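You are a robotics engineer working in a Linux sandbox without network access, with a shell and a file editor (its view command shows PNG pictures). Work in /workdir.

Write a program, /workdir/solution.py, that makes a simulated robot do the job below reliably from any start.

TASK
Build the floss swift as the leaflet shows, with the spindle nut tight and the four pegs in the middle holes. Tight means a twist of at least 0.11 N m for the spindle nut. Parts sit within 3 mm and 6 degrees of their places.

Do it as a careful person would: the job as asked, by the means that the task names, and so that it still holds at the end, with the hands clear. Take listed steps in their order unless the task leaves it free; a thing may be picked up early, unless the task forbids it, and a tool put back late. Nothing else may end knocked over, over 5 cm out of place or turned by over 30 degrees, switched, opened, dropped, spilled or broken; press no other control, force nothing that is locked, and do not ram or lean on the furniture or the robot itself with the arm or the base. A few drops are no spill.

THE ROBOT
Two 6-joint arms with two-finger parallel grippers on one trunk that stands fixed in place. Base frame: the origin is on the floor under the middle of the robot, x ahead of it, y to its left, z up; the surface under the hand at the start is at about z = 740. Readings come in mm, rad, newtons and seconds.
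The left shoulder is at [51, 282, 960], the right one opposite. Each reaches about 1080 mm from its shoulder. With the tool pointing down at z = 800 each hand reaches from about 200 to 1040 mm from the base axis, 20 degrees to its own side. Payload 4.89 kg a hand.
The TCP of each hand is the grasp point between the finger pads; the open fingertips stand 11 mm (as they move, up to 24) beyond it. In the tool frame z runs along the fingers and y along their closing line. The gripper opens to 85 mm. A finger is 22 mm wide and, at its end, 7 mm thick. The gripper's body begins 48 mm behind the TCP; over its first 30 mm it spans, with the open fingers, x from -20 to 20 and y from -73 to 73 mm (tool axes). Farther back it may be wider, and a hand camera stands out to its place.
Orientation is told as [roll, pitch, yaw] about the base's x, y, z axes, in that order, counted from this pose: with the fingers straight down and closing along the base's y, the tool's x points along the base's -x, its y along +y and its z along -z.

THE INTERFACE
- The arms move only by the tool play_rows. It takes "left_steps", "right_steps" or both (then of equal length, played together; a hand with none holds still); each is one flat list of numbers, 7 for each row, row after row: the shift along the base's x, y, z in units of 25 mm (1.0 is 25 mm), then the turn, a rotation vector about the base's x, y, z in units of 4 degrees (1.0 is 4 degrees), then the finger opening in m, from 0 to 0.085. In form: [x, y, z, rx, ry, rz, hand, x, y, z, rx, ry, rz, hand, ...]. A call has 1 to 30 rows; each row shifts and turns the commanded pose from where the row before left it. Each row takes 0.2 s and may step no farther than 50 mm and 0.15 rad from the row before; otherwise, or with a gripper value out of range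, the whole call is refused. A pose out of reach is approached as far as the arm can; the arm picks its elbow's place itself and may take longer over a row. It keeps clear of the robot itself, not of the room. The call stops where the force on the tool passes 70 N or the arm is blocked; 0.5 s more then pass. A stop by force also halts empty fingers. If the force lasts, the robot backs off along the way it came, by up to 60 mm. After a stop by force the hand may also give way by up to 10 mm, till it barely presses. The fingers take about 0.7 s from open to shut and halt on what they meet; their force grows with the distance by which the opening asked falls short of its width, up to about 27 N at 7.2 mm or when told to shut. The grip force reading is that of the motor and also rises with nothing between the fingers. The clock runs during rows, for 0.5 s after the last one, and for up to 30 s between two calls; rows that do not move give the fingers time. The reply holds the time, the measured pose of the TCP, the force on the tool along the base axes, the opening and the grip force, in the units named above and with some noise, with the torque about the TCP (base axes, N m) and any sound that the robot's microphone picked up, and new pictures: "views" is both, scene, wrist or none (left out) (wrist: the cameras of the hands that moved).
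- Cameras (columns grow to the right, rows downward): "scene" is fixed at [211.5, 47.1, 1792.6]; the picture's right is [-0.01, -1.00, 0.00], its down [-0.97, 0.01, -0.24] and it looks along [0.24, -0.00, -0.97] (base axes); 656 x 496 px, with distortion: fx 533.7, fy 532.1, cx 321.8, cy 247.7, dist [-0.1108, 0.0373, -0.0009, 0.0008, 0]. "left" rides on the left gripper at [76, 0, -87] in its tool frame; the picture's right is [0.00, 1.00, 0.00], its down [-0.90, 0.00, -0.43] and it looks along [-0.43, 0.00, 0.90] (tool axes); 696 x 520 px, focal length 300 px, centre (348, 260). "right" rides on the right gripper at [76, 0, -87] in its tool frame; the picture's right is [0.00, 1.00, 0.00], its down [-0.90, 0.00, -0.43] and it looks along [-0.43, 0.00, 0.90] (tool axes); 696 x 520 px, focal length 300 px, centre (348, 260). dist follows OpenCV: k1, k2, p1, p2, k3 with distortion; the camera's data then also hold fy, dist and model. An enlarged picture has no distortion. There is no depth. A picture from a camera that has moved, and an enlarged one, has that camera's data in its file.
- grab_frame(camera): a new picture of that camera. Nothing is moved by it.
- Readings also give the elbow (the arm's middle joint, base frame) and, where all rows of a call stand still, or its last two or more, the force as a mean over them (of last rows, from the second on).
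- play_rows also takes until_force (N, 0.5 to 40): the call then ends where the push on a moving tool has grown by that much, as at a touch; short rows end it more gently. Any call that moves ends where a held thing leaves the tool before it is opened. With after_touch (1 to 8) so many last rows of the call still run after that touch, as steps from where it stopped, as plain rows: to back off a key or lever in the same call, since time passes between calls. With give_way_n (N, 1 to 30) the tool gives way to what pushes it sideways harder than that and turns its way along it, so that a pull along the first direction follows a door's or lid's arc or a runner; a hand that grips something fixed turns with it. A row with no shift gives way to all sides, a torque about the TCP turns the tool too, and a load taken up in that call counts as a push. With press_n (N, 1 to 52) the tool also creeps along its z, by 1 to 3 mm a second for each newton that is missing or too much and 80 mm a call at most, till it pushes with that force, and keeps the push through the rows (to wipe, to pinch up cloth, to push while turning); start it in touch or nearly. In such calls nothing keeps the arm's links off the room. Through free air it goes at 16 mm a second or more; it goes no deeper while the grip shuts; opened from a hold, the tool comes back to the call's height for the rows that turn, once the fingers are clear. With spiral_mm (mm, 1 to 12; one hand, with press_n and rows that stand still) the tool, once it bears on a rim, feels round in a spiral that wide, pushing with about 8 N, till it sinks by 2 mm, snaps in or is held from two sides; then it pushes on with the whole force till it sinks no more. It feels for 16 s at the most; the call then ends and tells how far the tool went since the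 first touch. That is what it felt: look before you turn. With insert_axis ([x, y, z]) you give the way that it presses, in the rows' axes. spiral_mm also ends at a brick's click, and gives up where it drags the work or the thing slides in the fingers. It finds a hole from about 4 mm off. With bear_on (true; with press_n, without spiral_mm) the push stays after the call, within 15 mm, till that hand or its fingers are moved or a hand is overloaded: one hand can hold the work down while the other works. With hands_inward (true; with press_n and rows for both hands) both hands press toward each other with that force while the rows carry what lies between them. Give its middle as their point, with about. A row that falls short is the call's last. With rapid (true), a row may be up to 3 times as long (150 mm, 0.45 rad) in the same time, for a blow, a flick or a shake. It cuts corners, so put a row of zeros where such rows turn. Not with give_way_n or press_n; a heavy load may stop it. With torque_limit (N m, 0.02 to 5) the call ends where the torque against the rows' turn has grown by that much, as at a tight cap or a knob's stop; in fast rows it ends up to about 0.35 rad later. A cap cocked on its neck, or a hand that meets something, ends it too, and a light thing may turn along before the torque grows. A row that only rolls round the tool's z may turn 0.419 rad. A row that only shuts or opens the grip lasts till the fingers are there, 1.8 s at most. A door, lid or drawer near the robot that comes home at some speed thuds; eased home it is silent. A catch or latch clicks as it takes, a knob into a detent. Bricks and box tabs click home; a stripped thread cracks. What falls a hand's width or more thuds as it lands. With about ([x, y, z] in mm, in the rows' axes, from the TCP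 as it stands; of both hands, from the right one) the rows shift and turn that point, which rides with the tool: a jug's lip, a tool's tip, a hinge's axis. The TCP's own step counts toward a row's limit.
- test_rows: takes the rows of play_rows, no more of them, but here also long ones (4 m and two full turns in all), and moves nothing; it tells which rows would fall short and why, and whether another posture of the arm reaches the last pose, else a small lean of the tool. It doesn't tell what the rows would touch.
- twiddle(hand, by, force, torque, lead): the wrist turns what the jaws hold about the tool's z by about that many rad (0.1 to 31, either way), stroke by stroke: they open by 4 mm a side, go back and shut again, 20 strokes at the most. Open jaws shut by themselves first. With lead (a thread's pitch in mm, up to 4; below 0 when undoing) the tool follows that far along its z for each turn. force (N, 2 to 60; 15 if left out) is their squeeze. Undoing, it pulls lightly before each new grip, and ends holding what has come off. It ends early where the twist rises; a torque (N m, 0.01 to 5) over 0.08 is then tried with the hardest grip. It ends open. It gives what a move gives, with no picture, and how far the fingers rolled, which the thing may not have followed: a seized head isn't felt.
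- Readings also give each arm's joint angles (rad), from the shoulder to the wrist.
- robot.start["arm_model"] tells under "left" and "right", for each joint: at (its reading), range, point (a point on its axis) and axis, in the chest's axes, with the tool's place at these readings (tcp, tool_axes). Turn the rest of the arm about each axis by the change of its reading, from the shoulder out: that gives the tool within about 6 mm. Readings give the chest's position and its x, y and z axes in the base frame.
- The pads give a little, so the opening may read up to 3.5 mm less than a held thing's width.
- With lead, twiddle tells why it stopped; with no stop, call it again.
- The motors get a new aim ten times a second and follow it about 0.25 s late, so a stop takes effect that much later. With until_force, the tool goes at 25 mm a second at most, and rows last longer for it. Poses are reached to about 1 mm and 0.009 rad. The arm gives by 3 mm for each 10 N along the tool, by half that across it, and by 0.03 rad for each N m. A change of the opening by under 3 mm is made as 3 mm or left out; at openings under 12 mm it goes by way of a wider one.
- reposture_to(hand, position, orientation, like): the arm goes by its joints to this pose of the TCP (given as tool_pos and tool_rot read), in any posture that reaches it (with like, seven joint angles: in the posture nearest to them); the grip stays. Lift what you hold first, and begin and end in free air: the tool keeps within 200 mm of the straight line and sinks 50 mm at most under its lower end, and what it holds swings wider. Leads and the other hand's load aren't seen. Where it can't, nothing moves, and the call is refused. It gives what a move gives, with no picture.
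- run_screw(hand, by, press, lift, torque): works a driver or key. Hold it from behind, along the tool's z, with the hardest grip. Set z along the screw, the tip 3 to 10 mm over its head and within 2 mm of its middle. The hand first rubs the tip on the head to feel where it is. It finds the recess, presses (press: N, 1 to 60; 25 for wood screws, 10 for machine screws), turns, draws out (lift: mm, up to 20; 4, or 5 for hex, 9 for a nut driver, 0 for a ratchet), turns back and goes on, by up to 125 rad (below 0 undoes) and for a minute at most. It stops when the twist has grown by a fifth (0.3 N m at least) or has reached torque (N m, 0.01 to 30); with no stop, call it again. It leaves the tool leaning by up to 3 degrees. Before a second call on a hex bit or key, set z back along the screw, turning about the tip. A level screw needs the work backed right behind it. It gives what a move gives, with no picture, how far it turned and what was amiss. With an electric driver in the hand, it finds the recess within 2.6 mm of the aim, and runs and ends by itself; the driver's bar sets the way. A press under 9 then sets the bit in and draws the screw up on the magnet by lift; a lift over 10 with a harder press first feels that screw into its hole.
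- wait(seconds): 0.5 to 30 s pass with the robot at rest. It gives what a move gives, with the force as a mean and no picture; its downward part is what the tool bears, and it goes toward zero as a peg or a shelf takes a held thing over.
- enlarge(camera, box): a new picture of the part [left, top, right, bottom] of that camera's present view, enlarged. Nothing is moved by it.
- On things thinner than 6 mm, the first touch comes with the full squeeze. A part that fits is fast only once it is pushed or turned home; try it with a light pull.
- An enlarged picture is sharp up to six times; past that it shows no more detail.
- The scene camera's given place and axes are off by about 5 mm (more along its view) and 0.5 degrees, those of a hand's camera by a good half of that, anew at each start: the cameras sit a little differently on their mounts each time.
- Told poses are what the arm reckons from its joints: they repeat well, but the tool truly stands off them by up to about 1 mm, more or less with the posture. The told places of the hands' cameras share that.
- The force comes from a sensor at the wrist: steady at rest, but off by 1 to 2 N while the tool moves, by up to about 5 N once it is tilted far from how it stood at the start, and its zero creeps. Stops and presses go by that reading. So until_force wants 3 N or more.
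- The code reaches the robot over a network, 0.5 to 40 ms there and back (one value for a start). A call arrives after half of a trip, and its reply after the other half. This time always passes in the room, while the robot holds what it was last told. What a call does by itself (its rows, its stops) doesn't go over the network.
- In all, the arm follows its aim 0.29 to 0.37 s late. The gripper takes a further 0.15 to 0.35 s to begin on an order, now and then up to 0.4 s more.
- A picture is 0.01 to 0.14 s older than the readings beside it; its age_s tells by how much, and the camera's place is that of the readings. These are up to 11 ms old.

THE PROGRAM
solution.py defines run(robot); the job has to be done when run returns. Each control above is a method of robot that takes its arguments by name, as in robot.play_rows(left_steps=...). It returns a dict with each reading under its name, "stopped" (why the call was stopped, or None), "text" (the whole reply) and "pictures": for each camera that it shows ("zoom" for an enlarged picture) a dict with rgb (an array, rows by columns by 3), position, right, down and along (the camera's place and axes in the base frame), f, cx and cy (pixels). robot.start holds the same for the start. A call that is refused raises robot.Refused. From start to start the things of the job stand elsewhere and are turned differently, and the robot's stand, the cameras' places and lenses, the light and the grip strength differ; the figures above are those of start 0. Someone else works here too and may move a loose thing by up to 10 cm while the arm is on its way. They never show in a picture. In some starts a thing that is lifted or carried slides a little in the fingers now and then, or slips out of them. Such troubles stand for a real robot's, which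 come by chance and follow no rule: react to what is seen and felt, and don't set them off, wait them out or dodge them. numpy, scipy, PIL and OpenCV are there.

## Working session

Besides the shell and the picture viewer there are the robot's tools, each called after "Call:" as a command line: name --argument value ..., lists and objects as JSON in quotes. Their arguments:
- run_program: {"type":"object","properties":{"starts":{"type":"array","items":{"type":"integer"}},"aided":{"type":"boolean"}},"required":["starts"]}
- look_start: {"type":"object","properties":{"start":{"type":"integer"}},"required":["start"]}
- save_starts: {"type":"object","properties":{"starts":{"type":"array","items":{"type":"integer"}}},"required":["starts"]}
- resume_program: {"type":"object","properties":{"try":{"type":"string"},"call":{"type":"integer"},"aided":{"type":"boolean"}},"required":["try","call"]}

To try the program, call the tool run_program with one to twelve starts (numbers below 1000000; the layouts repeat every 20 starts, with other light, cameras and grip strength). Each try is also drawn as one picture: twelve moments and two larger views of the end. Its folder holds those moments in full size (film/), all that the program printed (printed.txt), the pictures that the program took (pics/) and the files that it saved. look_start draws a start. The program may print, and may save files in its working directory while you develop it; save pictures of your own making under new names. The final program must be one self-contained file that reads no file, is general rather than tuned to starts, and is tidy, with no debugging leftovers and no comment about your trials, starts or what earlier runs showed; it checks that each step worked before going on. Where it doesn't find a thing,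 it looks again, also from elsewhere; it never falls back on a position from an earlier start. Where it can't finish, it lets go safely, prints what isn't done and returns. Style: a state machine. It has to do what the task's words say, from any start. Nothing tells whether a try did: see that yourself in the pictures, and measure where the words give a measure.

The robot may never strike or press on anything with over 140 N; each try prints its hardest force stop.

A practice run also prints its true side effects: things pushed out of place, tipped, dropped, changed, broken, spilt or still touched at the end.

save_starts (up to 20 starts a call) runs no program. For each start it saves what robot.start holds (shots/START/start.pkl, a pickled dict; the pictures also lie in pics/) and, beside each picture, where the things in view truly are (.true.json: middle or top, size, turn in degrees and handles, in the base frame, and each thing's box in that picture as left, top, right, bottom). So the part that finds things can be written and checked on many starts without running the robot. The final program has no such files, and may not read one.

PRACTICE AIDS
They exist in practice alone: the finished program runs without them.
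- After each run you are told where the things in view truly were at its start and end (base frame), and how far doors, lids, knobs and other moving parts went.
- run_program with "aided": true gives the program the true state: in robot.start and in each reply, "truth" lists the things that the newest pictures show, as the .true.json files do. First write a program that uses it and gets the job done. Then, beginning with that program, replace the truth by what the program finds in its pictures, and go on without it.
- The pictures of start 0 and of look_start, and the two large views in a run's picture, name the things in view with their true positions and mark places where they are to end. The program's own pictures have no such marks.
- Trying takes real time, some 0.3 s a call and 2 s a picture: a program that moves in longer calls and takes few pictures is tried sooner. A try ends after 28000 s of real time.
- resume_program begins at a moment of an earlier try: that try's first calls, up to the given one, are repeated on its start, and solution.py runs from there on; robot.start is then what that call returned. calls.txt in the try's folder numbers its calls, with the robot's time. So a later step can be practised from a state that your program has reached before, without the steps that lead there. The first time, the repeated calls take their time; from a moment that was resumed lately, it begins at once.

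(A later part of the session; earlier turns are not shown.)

```bash
cd /workdir; ls; ls src dev; ls runs | tail -20; wc -l src/*.py solution.py
```

```text
dev
dump.py
dump.txt
pics
runs
shots
solution.py
src
start0
dev:
_res.py
base0.py
base1.py
e1.py
e10.py
e11.py
e12.py
e2.py
e3.py
e4.py
e5.py
e6.py
e7.py
e8.py
e9.py
ed.py
hook.py
lg.py
lib.py
mk.sh
mont.py
mounts.pkl
off.py
res.py
sol.py
stop1.py
t.py
t0.py
t1.py
t10.py
t11.py
t12.py
t2.py
t20.py
t21.py
t22.py
t3.py
t4.py
t5.py
t6.py
t7.py
t8.py
t9.py
x_drop.py
x_drop2.py
x_hang.py
x_scan.py

src:
a_geometry.py
b_models.py
c_vision.py
d_finding.py
e_hand.py
f_planning.py
g_builder.py
022_start0
023_start0
024_start0
024_start1
024_start3
024_start5
025_start5
026_start5
027_start5
028_start5
029_start5
030_start5
031_start10
031_start11
031_start13
031_start2
031_start4
031_start6
031_start7
031_start8
   176 src/a_geometry.py
   180 src/b_models.py
   202 src/c_vision.py
   137 src/d_finding.py
   155 src/e_hand.py
   152 src/f_planning.py
   612 src/g_builder.py
  1693 solution.py
  3307 total
```

```bash
cd /workdir; cat src/g_builder.py
```

```text
# ----------------------------------------------------------------------------------- the job

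Step = namedtuple('Step', 'name shape base seat')
FOOT, CROSS, LOWER, UPPER, TOP = 'spindle foot', 'cross foot', 'lower arm', 'upper arm', 'spindle nut'
STEPS = [Step(CROSS, CROSS_FOOT, FOOT, CROSSWISE),
         Step('hub', HUB, FOOT, pose(24 * Z)),
         Step('lower washer', WASHER, FOOT, pose(41.5 * Z)),
         Step(LOWER, ARM, FOOT, pose(52 * Z)),
         Step(UPPER, ARM, LOWER, CROSSWISE),
         Step('upper washer', WASHER, FOOT, pose(62.5 * Z)),
         Step(TOP, NUT, FOOT, pose(73 * Z)),
         Step('first peg', PEG, UPPER, OVER @ pose((PEG_HOLE, 0, 33.5))),
         Step('second peg', PEG, UPPER, OVER @ pose((-PEG_HOLE, 0, 33.5))),
         Step('third peg', PEG, LOWER, pose((PEG_HOLE, 0, 33.5))),
         Step('fourth peg', PEG, LOWER, pose((-PEG_HOLE, 0, 33.5)))]
PEG_STEPS = STEPS[-4:]

SURE = 0.52                         # merit of a fit that is believed
PATIENCE = 10                       # setbacks in one step before the job is given up
THREAD = 6.0                        # how far the nut runs down, at 1 mm a turn
TIGHT, TIGHT_ENOUGH = 0.165, 0.135  # N m
LOOKOUTS = ((-35, 220, 280), (70, 250, 300), (-90, 480, 330), (60, 480, 330), (-130, 200, 330))


class Builder:
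    """The state machine: each state is a method that gives the next one."""

    def __init__(self, robot):
        self.robot = robot
        self.left, self.right = Hand(robot, 'left'), Hand(robot, 'right')
        self.hand = self.left                   # the one at work
        self.board = None
        self.room = self.area = TABLE           # what to keep clear of; where parts may lie
        self.built, self.loose, self.doubted = {}, [], []
        self.thing = None                       # the part that is to be taken next
        self.last_left = None                   # a part that was left somewhere, unconfirmed
        self.choice = None                      # the planned grasp or placing
        self.depth = 0.0                        # how far the load goes in
        self.run_down = 0.0                     # turns that the nut has been given
        self.idle_torque = 0.0
        self.setbacks = Counter()

    def run(self):
        state = self.locate
        while state:
            try:
                state = state()
            except (Setback, self.robot.Refused) as trouble:
                state = None if state == self.give_up else self.setback(trouble)

    def setback(self, reason):
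        name = self.step.name if self.step else 'last look'
        print(f'{name}: {reason}')
        self.setbacks[name] += 1
        return self.recover if self.setbacks[name] < PATIENCE else self.give_up

    # What is known

    @property
    def step(self):
        return next((step for step in STEPS if step.name not in self.built), None)

    @property
    def foot(self):
        return self.built[FOOT]

    @property
    def idle_hand(self):
        return self.left if self.hand is self.right else self.right

    @property
    def askew(self):
        """How far the arms are turned from standing over the feet."""
        return wrap(heading(self.built[LOWER].at) - heading(self.foot.at), np.pi)

    def things(self, *without):
        return [thing for thing in (self.board, *self.built.values(), *self.loose)
                if thing and thing not in without]

    def carried(self):
        return [hand.held for hand in (self.left, self.right) if hand.load]

    def obstacles(self, *without):
        return solids_of(self.things(*without)) + self.room

    def seat(self, step):
        return levelled(self.built[step.base].at @ step.seat)

    def is_seated(self, step, at):
        seat = self.seat(step)
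        off, turn = at[:3, 3] - seat[:3, 3], turn_between(seat, at)
        is_square = lean(at) < 8 * DEGREE and (step.shape.is_round or at[2, 2] * seat[2, 2] > 0
                                               and abs(wrap(turn[2], np.pi)) < 8 * DEGREE)
        return is_square and norm(off[:2]) < 4 and abs(off[2]) < (6 if step.shape is PEG else 3)

    def candidates(self):
        """The loose things that would do for the next step, the handiest first."""
        seat = self.seat(self.step)
        things = [thing for thing in self.loose if thing.shape is self.step.shape]
        return sorted(things, key=lambda thing: norm(thing.place - seat[:3, 3])
                      + 500 * norm(thing.at[:3, 2] - seat[:3, 2]) * (thing.shape in (ARM, PEG)))

    # Keeping that up to date

    def fit(self, thing, views, starts, reach, slack):
        """Fits a thing anew near the starts, or raises a setback."""
        others = solids_of(self.things(thing) + self.carried())
        fit = match(views, thing.shape, starts, reach, slack, others, axes=thing.at[:3, :3])
        if fit.merit < SURE:
            raise Setback(f'the {thing.shape.name} is not where it was expected')
        return fit.at

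    def shift(self, name, at):
        """Notes a built part's new pose. The others go along, but arms and feet turn each on their own."""
        before = self.built[name].at
        spins = {other: part.shape in (ARM, PEG) for other, part in self.built.items()}
        for other, part in self.built.items():
            part.at = (at @ inverse(before) @ part.at if spins[other] == spins[name]
                       else nudged(part.at, at[:3, 3] - before[:3, 3]))

    def refit_arm(self, name, views, span=12):
        """Fits an arm, which turns freely on the spindle and rocks a little."""
        arm = self.built[name]
        starts = [nudged(levelled(arm.at), turn=yaw * DEGREE * Z) for yaw in range(-span, span + 1, 2)]
        self.shift(name, self.fit(arm, views, starts, 7.0, (3, 3, 0.5, 0.5, 0.5, 3)))

    def refit_swift(self, views, span=18):
        """Fits the feet and the spindle; once arms hide much of them, these tell where the middle is."""
        reach, slack, enough = 8.0, LYING_FLAT, SURE
        if LOWER in self.built:
            self.refit_arm(LOWER, views, span if UPPER in self.built else 2 * span)
            self.foot.at[:2, 3] = self.built[LOWER].place[:2]
            reach, slack, enough = 0.0, (0.4, 0.4, *LYING_FLAT[2:]), 0.3
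        feet = [self.built[name] for name in (FOOT, CROSS) if name in self.built]
        shape, span = (FEET, span) if CROSS in self.built else (SPINDLE_FOOT, 2 * span)
        starts = [nudged(self.foot.at, turn=yaw * DEGREE * Z) for yaw in range(-span, span + 1, 2)]
        fit = match(views, shape, starts, reach, slack, solids_of(self.things(*feet) + self.carried()))
        if fit.merit < enough:
            raise Setback('the feet are not where they were expected')
        self.shift(FOOT, fit.at)

    def refit_load(self, view):
        """Sees how the load lies in the fingers now; gives whether it was made out."""
        hand = self.hand
        held, pads = hand.held, carry(hand.tool, 12 * Z)
        for pitches in ((0, -5, 5, -11, 11), (-16, 16, -22, 22, -30, 30, -40, 40)):
            starts = [nudged(held.at, drop * Z, pitch * DEGREE * hand.tool[:3, 1], pads)
                      for drop in (0, -4, -8, 4, 8) for pitch in pitches]
            fit = match([view], held.shape, starts, 7.0, (3, 1, 3, 1, 5, 1), Solids(), 5, hand.tool[:3, :3])
            if fit.merit > SURE:
                hand.load.at = inverse(hand.tool) @ fit.at
                return True
        return False

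    def confirm(self, step, views):
        """Counts a step as done if its part is seen in its place, else as not done; gives which."""
        self.built.pop(step.name, None)
        part = Thing(step.shape, self.seat(step))
        try:
            at = self.fit(part, views, [raised(part.at, rise) for rise in (0, 4, 8)], 3.0, (1, 1, 3, 2, 2, 3))
        except Setback:
            return False
        if self.is_seated(step, at):
            self.adopt(step, at)
        return step.name in self.built

    def adopt(self, step, at):
        """Counts a step as done, with its part seen in the given pose."""
        seat = self.seat(step)
        turn = wrap(heading(at) - heading(seat), np.pi) if step.name == LOWER else 0
        self.built[step.name] = Thing(step.shape, nudged(seat, turn=turn * Z))

    def update_swift(self, views):
        """Finds the swift again, even where it has been pushed away, and sees which pegs are in it."""
        try:
            self.refit_swift(views, 44)
        except Setback:
            name = LOWER if LOWER in self.built else FOOT
            top, shifts = self.built[name], range(-100, 101, 40)
            span = 44 if (UPPER if name == LOWER else CROSS) in self.built else 88
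            starts = [nudged(top.at, (x, y, 0), yaw * DEGREE * Z) for x in shifts for y in shifts
                      for yaw in range(-span, span + 1, 4)]
            fit = match(views, top.shape, starts, 21.0, LYING_FLAT, solids_of(self.carried()), 4)
            if fit.merit < SURE:
                raise
            self.shift(name, fit.at)
            self.refit_swift(views, 44)
        for step in PEG_STEPS if TOP in self.built else ():
            self.confirm(step, views)

    # Ways

    def travel(self, hand, goal):
        hand.move(*route(hand, goal, self.obstacles()))

    def post(self, hand, ahead, aside, height):
        """A pose on a hand's own side of the board's middle."""
        middle = carry(self.board.at, 195 * Y) * (1, 1, 0)
        return attitude(middle + (ahead, hand.side * aside, TABLE_TOP + height), 0)

    def park(self, hand):
        self.travel(hand, self.post(hand, -80, 430, 300))

    def use(self, hand):
        """Makes a hand the working one and gets the other out of its way."""
        self.hand = hand
        if abs(self.idle_hand.aim[1, 3] - self.foot.place[1]) < 330:
            self.park(self.idle_hand)

    def withdraw(self, hand, height=TABLE_TOP + 155):
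        """Straight up, until the fingertips or the load are over everything."""
        lowest = carry(hand.aim, body_points(hand))[:, 2].min()
        hand.move(raised(hand.aim, max(0, height - lowest)), pace=CARRYING)

    def take_hold(self, choice):
        """Comes down on a thing and shuts the fingers on it."""
        hand = self.hand
        hand.grip = choice.opening
        hand.reckon()
        self.travel(hand, raised(choice.tool, 26))
        if hand.feel(choice.tool) > 3:
            raise Setback('the fingers met something on the way down')
        hand.set_fingers(0)
        if not -3.5 < hand.opening - choice.width < 2:
            hand.set_fingers(choice.opening)
            raise Setback('the fingers did not shut on the part')

    def wind(self, angle, sink, spin, **limits):
        """Turns the hand about the spindle while it sinks; gives False if a limit ended that."""
        hand, count = self.hand, int(abs(angle) / spin) + 1
        return hand.play([nudged(hand.aim, -sink * share * Z, angle * share * Z, self.foot.place)
                          for share in np.arange(1, count + 1) / count], **limits)

    # States: finding things

    def locate(self):
        """Calibrates the cameras and finds the board by its rack of pegs."""
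        unsure = hands = [self.left, self.right]
        for ahead in (500, 650, 380):
            for hand in hands:
                above = attitude((ahead, 20 + 200 * hand.side, TABLE_TOP + 360), 0)
                hand.move(raised(hand.aim, max(0, above[2, 3] - hand.aim[2, 3])), above)
            unsure = [hand for hand in unsure if not hand.calibrate()]
            views = [hand.look() for hand in hands]
            areas = (tube(130, (0, 2000), *place[:2]) for view in views[::-1]
                     for place, _, score in spots(view, PEG, [], TABLE, 1) if score > 0.6)
            board = next((board for area in areas for board in search(views, [BOARD], [], area)), None)
            if board and not unsure:
                self.board = Thing(BOARD, refine(views, BOARD, board.at, LYING_FLAT, Solids(), 3.0).at)
                back = self.board.solids.skin(1000.0)[:, 0].max()
                leaflet = box((0, 200), (-1000, 1000), (70, 340)).at(pose((back + 18, 0, TABLE_TOP), 36 * DEGREE * Y))
                self.room = TABLE + leaflet
                self.area = box((0, back + 70), self.board.place[1] + np.array([-700, 900]), (0, 2000))
                return self.survey
        raise Setback('the board is not to be seen')

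    def survey(self):
        """Looks over the table, from further places until the part for the next step is seen."""
        remembered, hands = solids_of(self.loose), (self.hand, self.idle_hand)
        self.loose = [self.last_left] if self.last_left and not self.hand.load else []
        is_fresh = False
        for lookout in LOOKOUTS:
            for hand in hands:
                hand.grip = hand.grip if hand.load else WIDE_OPEN
                hand.move(*route(hand, self.post(hand, *lookout), self.obstacles() + remembered))
            views = [hand.look() for hand in hands]
            try:
                if FOOT not in self.built:
                    self.built.update((FOOT, foot) for foot in search(views, [SPINDLE_FOOT], self.things(), self.area))
                elif not is_fresh:
                    self.update_swift(views)
            except Setback:
                continue
            is_fresh = FOOT in self.built
            if is_fresh:
                wanted = Counter(step.shape for step in STEPS if step.name not in self.built)
                wanted.subtract(thing.shape for thing in self.loose + self.carried())
                self.loose += search(views, sorted(wanted.elements(), key=lambda shape: shape.is_round),
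                                     self.things() + self.carried() + self.doubted, self.area)
                if self.hand.load or not self.step or self.candidates():
                    return self.choose
        self.doubted = []
        raise Setback('the part is nowhere to be seen' if is_fresh else 'the spindle is nowhere to be seen')

    def choose(self):
        """Decides what comes next."""
        if self.hand.load:
            self.use(self.hand)
            return self.align
        if self.step in (PEG_STEPS[0], None) and abs(self.askew) > (2 if self.step else 4) * DEGREE:
            return self.true_up
        if not self.step:
            return self.finish
        if not self.candidates():
            return self.survey
        self.thing, self.last_left = self.candidates()[0], None
        self.use(self.left if self.thing.place[1] > self.foot.place[1] + 20 else self.right)
        return self.approach

    # States: taking a part

    def approach(self):
        """Measures the part from two places, the second right over it, and plans the grasp."""
        hand, thing, step = self.hand, self.thing, self.step
        hand.grip = min(thing.shape.width + 22, WIDE_OPEN)
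        yaw = 0 if thing.shape.is_round else wrap(heading(thing.at), np.pi)
        goal = attitude(thing.place + 40 * level(yaw) - 45 * hand.side * level(yaw + np.pi / 2)
                        + (thing.shape.height / 2 + 50) * Z, yaw)
        while not is_clear(hand, [goal], self.obstacles(), 20):
            goal = raised(goal, 10)
        views = []
        for _ in range(4):
            self.travel(hand, goal)
            views[1:] = [hand.look(thing.points)]
            self.measure(thing, views)
            off = thing.place - self.seat(step)[:3, 3]
            if thing.shape is NUT and norm(off[:2]) < 4:
                self.loose.remove(thing)
                self.run_down = THREAD - np.clip(off[2], 0, THREAD)
                return self.screw
            if self.is_seated(step, thing.at):
                self.loose.remove(thing)
                self.adopt(step, thing.at)
                return self.choose
            holds = round_holds(thing) if thing.shape.is_round else bar_holds(thing, (36, 52, 70))
            self.choice = best_choice(hand, grasps(holds), self.obstacles(thing), thing.solids)
            if not self.choice:
                return self.shove
            goal, hand.grip = raised(self.choice.tool, 38), self.choice.opening
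            if len(views) == 2 and norm(goal[:3, 3] - hand.aim[:3, 3]) < 15 and norm(turn_between(goal, hand.aim)) < 0.3:
                break
        return self.pick

    def measure(self, thing, views):
        """Fits a loose thing, whichever way it lies, and the bars close by it."""
        starts = [raised(thing.at, rise) for rise in (0, -3, 3, -7, 7)]
        if thing.shape in (HUB, NUT, WASHER):
            starts += resting(views[0].eye, thing.place, thing.shape, postures(thing.shape, False)[0],
                              self.obstacles(thing))
        elif not thing.shape.is_round:
            starts += [start @ OVER for start in starts]
        slack = (5, 5, 5, 6, 6, 3)
        try:
            thing.at = self.fit(thing, views, starts, 10.0, slack)
        except Setback:
            views[:] = [self.hand.look()]
            found = search(views, [thing.shape], self.things(thing), tube(120, (0, 2000), *thing.place[:2]))
            if not found:
                self.doubted += [thing] * thing.shape.is_round
                raise
            thing.at = found[0].at
        for other in self.loose:
            if other is not thing and not other.shape.is_round and other.solids.clearance(thing.points) < 28:
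                other.at = self.fit(other, views, [other.at], 5.0, (3, 3, 1, 0.5, 0.5, 2))

    def pick(self):
        """Grips the part and lifts it."""
        hand, thing = self.hand, self.thing
        self.take_hold(self.choice)
        self.loose.remove(thing)
        hold = inverse(hand.tool) @ thing.at
        hand.load = Thing(thing.shape, nudged(hold, -hold[1, 3] * Y))
        hand.move(raised(hand.aim, 25), pace=8.0)
        if hand.opening < self.choice.width - 4:
            raise Setback(f'the {thing.shape.name} slipped out of the fingers')
        return self.align

    def shove(self):
        """Drags a part that is hemmed in to where there is more room, with the fingertips on its top."""
        hand, thing = self.hand, self.thing
        way = way_out(thing, self.obstacles(thing))
        top = thing.place * (1, 1, 0) + (thing.points[:, 2].max() + fingertip(0) + 1) * Z
        touches = [Choice(abs(yaw) / 2, attitude(top, yaw), 0, 0) for yaw in YAWS]
        choice = best_choice(hand, touches, self.obstacles(thing))
        if not choice:
            self.doubted.append(thing)
            raise Setback(f'there is no room for the fingers at the {thing.shape.name}')
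        hand.set_fingers(0)
        self.travel(hand, raised(choice.tool, 8))
        hand.feel(raised(choice.tool, -12))
        hand.move(raised(hand.aim, -2.5))
        hand.play(hand.path(hand.aim, nudged(hand.aim, way), 4.0), until_force=15.0)
        hand.move(raised(hand.aim, 20))
        return self.setback(f'the {thing.shape.name} had to be moved to make room for the fingers')

    def set_down(self):
        """Puts the load on a free spot of the board, to be taken anew."""
        hand, obstacles = self.hand, self.obstacles()
        places = [carry(self.board.at, (x, 195 + hand.side * y, -8)) for x in range(-100, 61, 40)
                  for y in range(90, 331, 40)]
        high, low = (obstacles.only(obstacles.tops() > TABLE_TOP + height) for height in (45, 12))
        places.sort(key=lambda place: -high.clearance(place[None], 160) - 2 * low.clearance(place[None], 50))
        choice = best_choice(hand, layings(hand, places[self.setbacks[self.step.name]:][:6], obstacles), obstacles)
        if not choice:
            raise Setback(f'there is no place to put the {hand.load.shape.name} down')
        self.travel(hand, raised(choice.tool, 25))
        hand.feel(choice.tool, 3.0)
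        part = hand.held
        hand.let_go(choice.opening)
        self.loose.append(part)
        self.withdraw(hand)
        return self.setback(f'the {part.shape.name} sat badly in the fingers and was put down')

    # States: fitting a part

    def plan_placing(self):
        """Chooses how the load goes to its seat; gives whether there is a way."""
        hand, step = self.hand, self.step
        seat, radial = self.seat(step), None
        if step.shape is PEG:
            radial, depth = unit((seat[:3, 3] - self.foot.place) * (1, 1, 0)), PEG_STEM
        else:
            depth = self.foot.place[2] + TIP - seat[2, 3] + step.shape.height / 2
        for short in {NUT: [THREAD - 0.5], PEG: [0.3]}.get(step.shape, [0.7, 1.7, 3.0]):
            choices = placings(hand, raised(seat, short), hand.opening, radial)
            self.choice, self.depth = best_choice(hand, choices, self.obstacles()), depth - short
            if self.choice:
                return True
        return False

    def entry(self):
        """The hole or the spindle's tip that the next part goes onto."""
        if self.step.shape is PEG:
            return carry(self.seat(self.step), -25.5 * Z)
        return carry(self.foot.at, TIP * Z)

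    def align(self):
        """Carries the load close to its seat, measures the two in one picture and lines them up."""
        hand, step = self.hand, self.step
        if not self.plan_placing():
            return self.set_down
        marks = self.entry() + ring(5.0, 0)[:, :3]
        self.travel(hand, viewpoint(hand, raised(self.choice.tool, self.depth + 12), marks, self.obstacles()))
        held = hand.held
        core = held.points[norm((held.points - held.place)[:, :2], axis=1) < 45]
        views = [hand.look(np.r_[core, self.entry() + ring(22.0, 0)[:, :3]]), hand.look()]
        if not self.refit_load(views[0]):
            return self.set_down
        if step.base == FOOT:
            self.refit_swift(views)
        else:
            self.refit_arm(step.base, views)
        if not self.plan_placing():
            return self.set_down
        hand.reckon()
        over = raised(self.choice.tool, self.depth + 4)
        hand.move(raised(over, max(4, hand.aim[2, 3] - over[2, 3])), over, pace=12.0)
        hand.steady(over, self.entry() + 4 * Z)
        return self.insert_peg if step.shape is PEG else self.thread

    def thread(self):
        """Lowers the load over the spindle, trying a little to the sides where it catches."""
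        hand, step, goal = self.hand, self.step, self.choice.tool
        self.last_left = Thing(step.shape, raised(self.seat(step), THREAD * (step.shape is NUT)))
        for count in range(1, 9):
            left = hand.feel(goal)
            if 1.8 < left < 7 and self.refit_load(hand.look(hand.held.points)):
                left = min(left, hand.held.place[2] - self.last_left.place[2] - 0.7)
            if left <= 1.8:
                return self.start_nut if step.shape is NUT else self.release
            aside = 0.5 * np.sqrt(count) * level(2.4 * count)
            hand.move(raised(hand.aim, 2), nudged(goal, aside + (hand.tool[2, 3] - goal[2, 3] + 2) * Z))
        raise Setback('the part did not go down the spindle')

    def sight_peg(self):
        """Sees where the held peg's tip is from the mouth of its hole, and how far that is pushed down."""
        hand, arm, hole = self.hand, self.built[self.step.base], self.entry()
        views = [hand.look(np.r_[hand.held.points, hole + ring(30.0, 0)[:, :3]]), hand.look()]
        if not self.refit_load(views[0]):
            raise Setback('the peg is not to be seen in the fingers')
        down = unit(np.cross(Z, hole - arm.place))
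        starts = [nudged(arm.at, turn=tilt * DEGREE * down) for tilt in (0, 2, 4, -2)]
        mouth = carry(self.fit(arm, views, starts, 2.0, (1, 1, 1, 1, 3, 2)) @ inverse(arm.at), hole)
        return carry(hand.held.at, PEG_TIP) - mouth, hole[2] - mouth[2]

    def insert_peg(self):
        """Lowers the peg bit by bit and draws it back where it tips the arm, as a jolt throws pegs out."""
        hand = self.hand
        for _ in range(30):
            off, dip = self.sight_peg()
            depth, aside = -off[2], off * (1, 1, 0)
            if dip > 0.9:
                rise = dip + (depth + 2.5 if depth < 4 else 0.5)
            elif depth > PEG_STEM - 1.2:
                return self.release
            else:
                if depth < -1:
                    hand.steady(nudged(hand.tool, -aside), carry(hand.held.at, PEG_TIP) - aside)
                rise = depth - next(stage for stage in (3.4, 5.8, 9.8, PEG_STEM - 0.2) if stage > depth + 0.9)
            hand.move(raised(hand.aim, rise), pace=1.6)
        raise Setback('the peg does not go into its hole')

    def release(self):
        """Lets go of the part and sees that it sits in its place."""
        hand, step = self.hand, self.step
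        hand.let_go(hand.opening + 13)
        points = Thing(step.shape, self.seat(step)).points
        self.withdraw(hand, max(points[:, 2].max(), self.foot.place[2] + TIP) + 15)
        if not self.confirm(step, [hand.look(points)]):
            raise Setback(f'the {step.name} is not seated')
        self.doubted, self.last_left = [], None
        return self.survey if self.step in (PEG_STEPS[0], None) else self.choose

    # States: the nut

    def start_nut(self):
        """Gives the nut its first part of a turn, as it is held."""
        hand = self.hand
        hand.load = None
        angle = min(hand.roll(hand.aim) + ROLL_LIMIT, 2.0)
        self.wind(-angle, 0, 0.13)
        self.run_down = angle / (2 * np.pi)
        return self.screw

    def regrip_nut(self):
        """Takes the nut anew, with the wrist wound back."""
        hand = self.hand
        nut = self.last_left = Thing(NUT, raised(self.seat(self.step), max(THREAD - self.run_down, 0)))
        hand.let_go(NUT.width + 13)
        grasp = attitude(nut.place + (fingertip(NUT.width) - 2.5) * Z, yaw_of(hand.aim))
        if hand.aim[2, 3] > grasp[2, 3] + 15:
            self.travel(hand, raised(grasp, 15))
        hand.move(grasp, pace=5.0)
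        self.wind(ROLL_LIMIT - hand.roll(hand.aim), 0, 0.41)
        hand.set_fingers(0)
        if abs(hand.opening - NUT.width) > 3:
            raise Setback('the nut is no longer on the spindle')
        self.idle_torque = hand.torque[2]

    def screw(self):
        """Runs the nut down until it meets the spindle's shoulder, bearing on it to keep the swift still."""
        hand, stroke = self.hand, 2 * ROLL_LIMIT
        while self.run_down < THREAD + 4:
            push, spin = (3.5, 0.19) if self.run_down > THREAD - 2 else (1.2, 0.41)
            self.regrip_nut()
            hand.move(raised(hand.aim, -push))
            before = hand.roll(hand.aim)
            is_free = self.wind(-stroke, stroke / (2 * np.pi), spin, torque_limit=0.08)
            self.run_down += (before - hand.roll(hand.tool)) / (2 * np.pi)
            if not is_free:
                return self.tighten
            hand.move(raised(hand.aim, push))
        raise Setback('the nut does not come tight')

    def tighten(self):
        """Turns the nut on in small steps until the wrist feels enough twist."""
        hand = self.hand
        if hand.roll(hand.aim) < 1.2 - ROLL_LIMIT:
            self.regrip_nut()
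        hand.move(raised(hand.aim, -5))
        twists, reached = [0], 0
        while reached < TIGHT and len(twists) <= 16:
            hand.play([nudged(hand.aim, turn=-0.07 * Z, about=self.foot.place)] * 2)
            twists.append(hand.torque[2] - self.idle_torque)
            reached = max(reached, np.mean(twists[-2:]))
        hand.move(raised(hand.aim, 4))
        if reached < TIGHT_ENOUGH:
            raise Setback('the nut is not tight yet')
        return self.release

    # States: finishing

    def true_up(self):
        """Turns the arms until they stand over the feet."""
        self.use(self.hand)
        hand, arms, turn = self.hand, [self.built[LOWER], self.built[UPPER]], -self.askew
        hand.grip = ARM.width + 22
        self.travel(hand, attitude(self.foot.place + (15, 55 * hand.side, 195), 0))
        self.refit_arm(LOWER, [hand.look()])
        holds = [hold for arm in arms for hold in bar_holds(arm, (105, 52))]
        choice = best_choice(hand, grasps(holds), self.obstacles(*arms), solids_of(arms))
        if not choice:
            self.hand = self.idle_hand
            raise Setback('there is no room for the fingers at the arms')
        self.take_hold(choice)
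        self.wind(turn, 0, 0.03)
        hand.let_go(choice.opening)
        self.shift(LOWER, nudged(self.built[LOWER].at, turn=turn * Z))
        return self.setback('the arms had to be turned to stand over the feet')

    def finish(self):
        for hand in (self.left, self.right):
            self.park(hand)
        print('The floss swift is built.')

    def get_free(self):
        """Opens the fingers unless they carry a load, and takes the hand up."""
        hand = self.hand
        hand.play([hand.aim] * 2)
        if hand.grip == 0 and not (hand.load and hand.opening > 8):
            hand.let_go(hand.opening + 13)
        self.withdraw(hand)

    def recover(self):
        """Gets the working hand free, to look at everything again."""
        if not self.board:
            return self.locate
        self.get_free()
        return self.survey

    def give_up(self):
        """Tells what is left, puts down what is held and gets out of the way."""
        print('Not done:', ', '.join(step.name for step in STEPS if step.name not in self.built) or 'the last look')
        if self.board:
            self.get_free()
            if self.hand.load:
                self.set_down()
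            self.park(self.hand)


def run(robot):
    Builder(robot).run()
```

```bash
cd /workdir; cat src/a_geometry.py src/b_models.py
```

```text
"""Builds the floss swift: feet, hub, washers, arms, spindle nut and four pegs.

Lengths are in mm and angles in rad; a pose is a 4 x 4 matrix. Every part is found by fitting
the edges of its model to pictures of the hand cameras, and a state machine does the steps.
"""
from collections import Counter, namedtuple
from functools import lru_cache

import cv2
import numpy as np
from scipy.spatial.transform import Rotation

# ---------------------------------------------------------------------------------- geometry

X, Y, Z = np.eye(3)
DEGREE = np.pi / 180
norm = np.linalg.norm


def pose(place=(0, 0, 0), turn=(0, 0, 0)):
    """The pose at a place, turned by a rotation vector."""
    matrix = np.eye(4)
    matrix[:3, :3] = cv2.Rodrigues(np.array(turn, float))[0]
    matrix[:3, 3] = place
    return matrix


def inverse(matrix):
    return np.linalg.inv(matrix)


def carry(matrix, points):
    return np.asarray(points, float) @ matrix[:3, :3].T + matrix[:3, 3]


def nudged(matrix, shift=(0, 0, 0), turn=(0, 0, 0), about=None):
    """The pose turned about a point (its own origin by default), then shifted."""
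    about = matrix[:3, 3] if about is None else np.asarray(about, float)
    return pose(about + shift, turn) @ pose(-about) @ matrix


def raised(matrix, height):
    return nudged(matrix, height * Z)


def turn_between(first, second):
    return Rotation.from_matrix(second[:3, :3] @ first[:3, :3].T).as_rotvec()


def swing(first, second):
    """The shortest turn that takes one direction to another."""
    axis = np.cross(first, second)
    return unit(axis) * np.arctan2(norm(axis), np.dot(first, second))


def unit(vectors):
    return vectors / np.maximum(norm(vectors, axis=-1, keepdims=True), 1e-9)


def wrap(angle, period=2 * np.pi):
    return (angle + period / 2) % period - period / 2


def ramp(values, low, high):
    return np.clip((values - low) / (high - low), 0, 1)


def level(angle):
    """The level direction at an angle from x."""
    return np.array([np.cos(angle), np.sin(angle), 0])


def heading(matrix):
    return np.arctan2(matrix[1, 0], matrix[0, 0])


def lean(matrix):
    """The angle between a pose's z axis and the vertical, either way up."""
    return np.arccos(min(1.0, abs(matrix[2, 2])))


def levelled(matrix):
    """The pose with its z axis made vertical, the way up that it is."""
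    return nudged(matrix, turn=swing(matrix[:3, 2], np.copysign(Z, matrix[2, 2])))


class Solids:
    """A set of boxes and cylinders, each with a pose and half sizes."""

    def __init__(self, poses=(), halves=(), rounds=()):
        self.poses = np.array(poses, float).reshape(-1, 4, 4)
        self.halves = np.array(halves, float).reshape(-1, 3)
        self.rounds = np.array(rounds, bool)

    def __add__(self, other):
        return Solids(np.r_[self.poses, other.poses], np.r_[self.halves, other.halves],
                      np.r_[self.rounds, other.rounds])

    def __iter__(self):
        return (Solids(*each) for each in zip(self.poses, self.halves, self.rounds[:, None]))

    def at(self, matrix):
        return Solids(matrix @ self.poses, self.halves, self.rounds)

    def only(self, keep):
        return Solids(self.poses[keep], self.halves[keep], self.rounds[keep])

    def near(self, points, reach):
        """Those that may come within reach of the points."""
        middle = (points.max(0) + points.min(0)) / 2
        return self.only(self.distances(middle[None])[:, 0] < norm(points - middle, axis=1).max() + reach)

    def tops(self):
        return self.poses[:, 2, 3] + (np.abs(self.poses[:, 2, :3]) * self.halves).sum(1)

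    def local(self, points):
        return (points[None] - self.poses[:, None, :3, 3]) @ self.poses[:, :3, :3]

    def distances(self, points):
        """Signed distances, a row for each solid and a column for each point."""
        local = self.local(points)
        beyond = np.abs(local) - self.halves[:, None]
        tubes = local[self.rounds]
        beyond[self.rounds, :, 0] = np.hypot(tubes[..., 0], tubes[..., 1]) - self.halves[self.rounds, :1]
        beyond[self.rounds, :, 1] = -1e3
        outside = np.maximum(beyond, 0)
        return np.sqrt(np.einsum('spk,spk->sp', outside, outside)) + np.minimum(beyond.max(2), 0)

    def clearance(self, points, enough=30.0):
        return self.near(points, enough).distances(points).min(initial=enough)

    def hide(self, eye, points, grow=0.0):
        """Which points lie behind one of the solids, seen from the eye."""
        start = self.local(eye[None])
        ray = self.local(points) - start + 1e-9
        halves = self.halves[:, None] + grow
        first, second = (-halves - start) / ray, (halves - start) / ray
        enter, leave = np.minimum(first, second).max(2), np.maximum(first, second).min(2)
        start, ray = start[self.rounds, :, :2], ray[self.rounds, :, :2]
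        speed = (ray ** 2).sum(2)
        middle = -(start * ray).sum(2) / speed
        square = middle ** 2 - ((start ** 2).sum(2) - halves[self.rounds, :, 0] ** 2) / speed
        half = np.sqrt(np.maximum(square, 0))
        enter[self.rounds] = np.maximum(enter[self.rounds], middle - half)
        leave[self.rounds] = np.minimum(leave[self.rounds], middle + half)
        return ((enter < leave) & (enter < 1) & (leave > 0)).any(0)

    def skin(self, spacing):
        """Points spread over the surfaces."""
        points = []
        for matrix, half, is_round in zip(self.poses, self.halves, self.rounds):
            counts = np.maximum(2 + is_round, np.ceil(2 * half / spacing).astype(int) + 1)
            grid = np.stack(np.meshgrid(*[np.linspace(-1, 1, n) for n in counts]), -1).reshape(-1, 3)
            grid = grid[np.abs(grid).max(1) > 0.999]
            if is_round:
                grid[:, :2] = unit(grid[:, :2]) * np.abs(grid[:, :2]).max(1, keepdims=True)
            points.append(carry(matrix, grid * half))
        return np.concatenate(points)


def box(xs, ys, zs):
    spans = np.array([xs, ys, zs], float)
    return Solids(pose(spans.mean(1)), np.ptp(spans, axis=1) / 2, [False])


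def tube(radius, zs, x=0.0, y=0.0):
    return Solids(pose((x, y, np.mean(zs))), (radius, radius, np.ptp(zs) / 2), [True])


def link(first, second, thickness, half_width):
    """A box between two points of the y-z plane."""
    first, second = np.r_[0.0, first], np.r_[0.0, second]
    return Solids(pose((first + second) / 2, swing(Z, unit(second - first))),
                  (half_width, thickness / 2, norm(second - first) / 2 + thickness / 3), [False])


# ------------------------------------------------------------------------------------ models

def line(first, second, spacing=3.0):
    """An edge: rows of a point and the edge's direction there."""
    first, second = np.array(first, float), np.array(second, float)
    count = max(4, int(norm(second - first) / spacing))
    points = first + np.outer(np.linspace(0, 1, count + 2)[1:-1], second - first)
    return np.c_[points, np.tile(unit(second - first), (count, 1))]


def ring(radius, z, x=0.0, y=0.0):
    angle = np.linspace(0, 2 * np.pi, int(14 + 1.5 * radius), endpoint=False)
    cos, sin = np.cos(angle), np.sin(angle)
    return np.c_[x + radius * cos, y + radius * sin, z + 0 * cos, -sin, cos, 0 * cos]


def box_edges(xs, ys, zs, spacing):
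    """The level edges of a box."""
    return ([line((xs[0], y, z), (xs[1], y, z), spacing) for y in ys for z in zs]
            + [line((x, ys[0], z), (x, ys[1], z), spacing) for x in xs for z in zs])


class Shape:
    """A rigid thing: its solids, its sharp edges, and the flanks of what is turned about its z."""

    def __init__(self, name, tint, solids, edges, flanks=(), width=0.0, bulk=None):
        self.name, self.tint, self.solids, self.width = name, tint, solids, width
        self.edges, self.flanks = edges, flanks
        self.bulk = solids if bulk is None else bulk
        self.points = self.bulk.skin(max(5.0, np.max(self.bulk.halves) / 20))
        self.is_round = bool(self.bulk.rounds.all())
        self.height = np.ptp(self.points[:, 2])

    def outline(self, eye):
        """Samples of all edges as seen from the eye, and the number of each one's edge."""
        edges = list(self.edges)
        bearing, reach = np.arctan2(eye[1], eye[0]), np.hypot(eye[0], eye[1])
        for (r0, z0), (r1, z1) in self.flanks:
            cos = (r0 + (r1 - r0) * (eye[2] - z0) / (z1 - z0)) / max(reach, 1e-6)
            if abs(cos) < 0.9:
                for angle in bearing + np.arccos(cos) * np.array([-1, 1]):
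                    edges.append(line(r0 * level(angle) + z0 * Z, r1 * level(angle) + z1 * Z, 2.0))
        return np.concatenate(edges), np.repeat(np.arange(len(edges)), [len(e) for e in edges])


def bar_parts(length, width, height, notch, holes):
    """Solids and edges of a bar along x with a half-lap notch in its top."""
    end, side, top, lip = length / 2, width / 2, height / 2, notch / 2 + NOTCH_CHAMFER
    sides = (-side, side)
    solids = box((-end, end), sides, (-top, 0))
    edges = [line((-end, y, -top), (end, y, -top)) for y in sides]
    edges += [line((-notch / 2, y, 0), (notch / 2, y, 0)) for y in sides]
    for way in (-1, 1):
        solids += box((way * notch / 2, way * end), sides, (-top, top))
        edges += [line((way * lip, y, top), (way * end, y, top)) for y in sides]
        edges += [line((way * end, y, -top), (way * end, y, top)) for y in sides]
        edges += [line((way * x, -side, z), (way * x, side, z))
                  for x, z in ((end, -top), (end, top), (lip, top), (notch / 2, 0))]
    edges += [ring(4.25 if x else 4.4, z, x) for x in holes for z in (-top, top if x else 0)]
    return solids, edges


def disc(name, tint, radius, height, chamfer, bore):
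    top = height / 2
    edges = [ring(r, way * z) for way in (-1, 1)
             for r, z in ((radius, top - chamfer), (radius - chamfer, top), (bore, top))]
    flank = ((radius, chamfer - top), (radius, top - chamfer))
    solids = tube(radius, (chamfer - top, top - chamfer)) + tube(radius - chamfer, (-top, top))
    return Shape(name, tint, solids, edges, [flank], 2 * radius)


def spindle_foot():
    solids, edges = bar_parts(220, 40, 18, 40.3, ())
    rod = tube(4, (0, SHOULDER)) + tube(3, (SHOULDER, TIP - 1))
    edges += [ring(3.9, SHOULDER + 0.3), ring(2.05, TIP + 0.2)]
    flanks = [((4, 2), (4, SHOULDER - 1)), ((3, SHOULDER), (3, TIP - 1))]
    return Shape('spindle foot', 'wood', solids + rod, edges, flanks, 40, solids)


def feet():
    """The spindle foot with the cross foot on it."""
    edges = [np.c_[carry(CROSSWISE, edge[:, :3]), edge[:, 3:] @ CROSSWISE[:3, :3].T] for edge in CROSS_FOOT.edges]
    return Shape('feet', 'wood', SPINDLE_FOOT.solids + CROSS_FOOT.solids.at(CROSSWISE),
                 SPINDLE_FOOT.edges + edges, SPINDLE_FOOT.flanks)


def nut():
    """A knurled head on a collar."""
    head, collar = ((12.8, -3), (12.8, 6)), ((7, -7), (7, -3))
    solids = tube(12.7, (-3, 6.2)) + tube(12.05, (-3, 7)) + tube(7, (-7, -3))
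    edges = [ring(12.05, 7), ring(4.42, 7), ring(12.7, -3), ring(7, -7), ring(3.45, -7)]
    return Shape('spindle nut', 'brass', solids, edges, [head, collar], 25.4)


def peg():
    stem, body, head = ((3.9, -38.3), (3.95, -25.5)), ((7.5, -25.5), (7.5, 26.5)), ((9.38, 26.6), (9.62, 33))
    solids = (tube(3.95, (-38, -25.5)) + tube(2.7, (-39.5, -38)) + tube(7.45, (-25.5, 26.5))
              + tube(9.1, (26.5, 35)) + tube(7.85, (35, 38.5)))
    edges = [ring(*stem[0]), ring(*body[0]), ring(*head[0]), ring(7.95, 38.5)]
    return Shape('peg', 'purple', solids, edges, [stem, body, head], 18.6)


def board():
    """The board with its peg rack and pins, about the middle of the rack."""
    plate, rack = ((-155, 155), (-175, 565), (-17, -8)), ((-110.5, 110.5), (-15, 15), (-8, 8))
    pins = [tube(r, (-8, top), x, -80) for x in (-5, 75) for r, top in ((8, 1), (4, 6))]
    solids = sum(pins, box(*plate) + box(*rack) + tube(4, (-8, 0), -90, -80))
    edges = box_edges(*plate, 12.0) + box_edges(*rack, 6.0)
    return Shape('board', 'wood', solids, edges, bulk=box(*rack))


NOTCH_CHAMFER = 1.5
SHOULDER, TIP = 66.0, 75.0          # heights on the spindle, from the middle of its foot
PEG_HOLE = 98.0                     # from the spindle to an arm's middle hole
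PEG_STEM = 14.0
PEG_TIP = -39.5 * Z
TABLE_TOP = 740.0
OVER = pose(turn=np.pi * X)
AROUND = pose(turn=np.pi * Z)
CROSSWISE = pose(turn=90 * DEGREE * Z) @ OVER

BOARD = board()
SPINDLE_FOOT = spindle_foot()
CROSS_FOOT = Shape('cross foot', 'wood', *bar_parts(220, 40, 18, 40.3, (0,)), width=40)
FEET = feet()
ARM = Shape('arm', 'wood', *bar_parts(270, 30, 16, 30.3, (-122, -98, -74, 0, 74, 98, 122)), width=30)
HUB = disc('hub', 'wood', 19.92, 30, 1.0, 5.15)
WASHER = disc('washer', 'white', 15, 5, 0.4, 4.85)
NUT = nut()
PEG = peg()
TABLE = box((0, 1500), (-1500, 1500), (TABLE_TOP - 40, TABLE_TOP))


def fingertip(opening):
    """How far the fingertips stand beyond the TCP."""
    return 10.8 + np.sqrt(57.49 ** 2 - (37 - (85.3 - opening) / 2) ** 2) - 44


@lru_cache(maxsize=None)
def gripper(opening):
    """The solids of a hand in its tool frame."""
    tip, half = fingertip(opening), opening / 2
    solids = tube(37.5, (-150, -63)) + box((-11, 11), (-19, 19), (-63, -48.6))
    for way in (-1, 1):
        inner, outer = (way * (half + 7.5), tip - 45), (way * (half + 25.5), tip - 51)
        solids += box((-11, 11), (way * half, way * (half + 7)), (tip - 37.4, tip - 2))
        solids += box((-9, 9), (way * half, way * (half + 7)), (tip - 2, tip))
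        solids += box((-8, 8), (way * (half + 7), way * (half + 14)), (tip - 45, tip - 6.5))
        solids += link(inner, outer, 14, 13.5)
        solids += link((way * 13.2, -77.5), inner, 12, 19.5)
        solids += link((way * (55 + 0.15 * opening), -63 - 0.28 * opening), outer, 13, 19.5)
    return solids


@lru_cache(maxsize=None)
def hand_points(opening):
    """Points on a hand, on its camera and on its wrist, in the tool frame."""
    behind = box((30, 105), (-26, 26), (-122, -72)) + tube(50, (-300, -150))
    points = np.r_[gripper(opening).skin(7.0), behind.skin(16.0)]
    return points[(gripper(opening) + behind).distances(points).min(0) > -1]


def hand_marks(opening):
    """The edges of the finger pads and of the palm that a hand's own camera sees."""
    tip, edges = fingertip(opening), []
    for way in (-1, 1):
        face, rubber, back = way * (opening / 2 + np.array([0, 1.5, 6.56]))
        edges += [line(*ends, spacing) for *ends, spacing in (
            ((-10.95, face, tip - 34), (-10.95, face, tip - 5), 2),
            ((-6, face, tip), (6, face, tip), 1.5),
            ((10.95, rubber, tip - 29), (10.95, rubber, tip - 5), 2),
            ((10.95, back, tip - 25), (10.95, back, tip - 5), 2),
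            ((10.13, face, tip - 2.27), (10.13, back, tip - 2.27), 0.8),
            ((10.95, rubber, tip - 37.4), (10.95, back - 2 * way, tip - 37.4), 0.6),
            ((10.25, way * 7.86, -48.66), (10.25, way * 18.48, -48.66), 1),
            ((10.14, 0, -50.71), (10.25, way * 7.86, -48.66), 0.8),
            ((10.25, way * 18.48, -48.66), (11.35, way * 18.48, -51.66), 0.6))]
    return Shape('hand', None, tube(37.5, (-150, -140)), edges)
```

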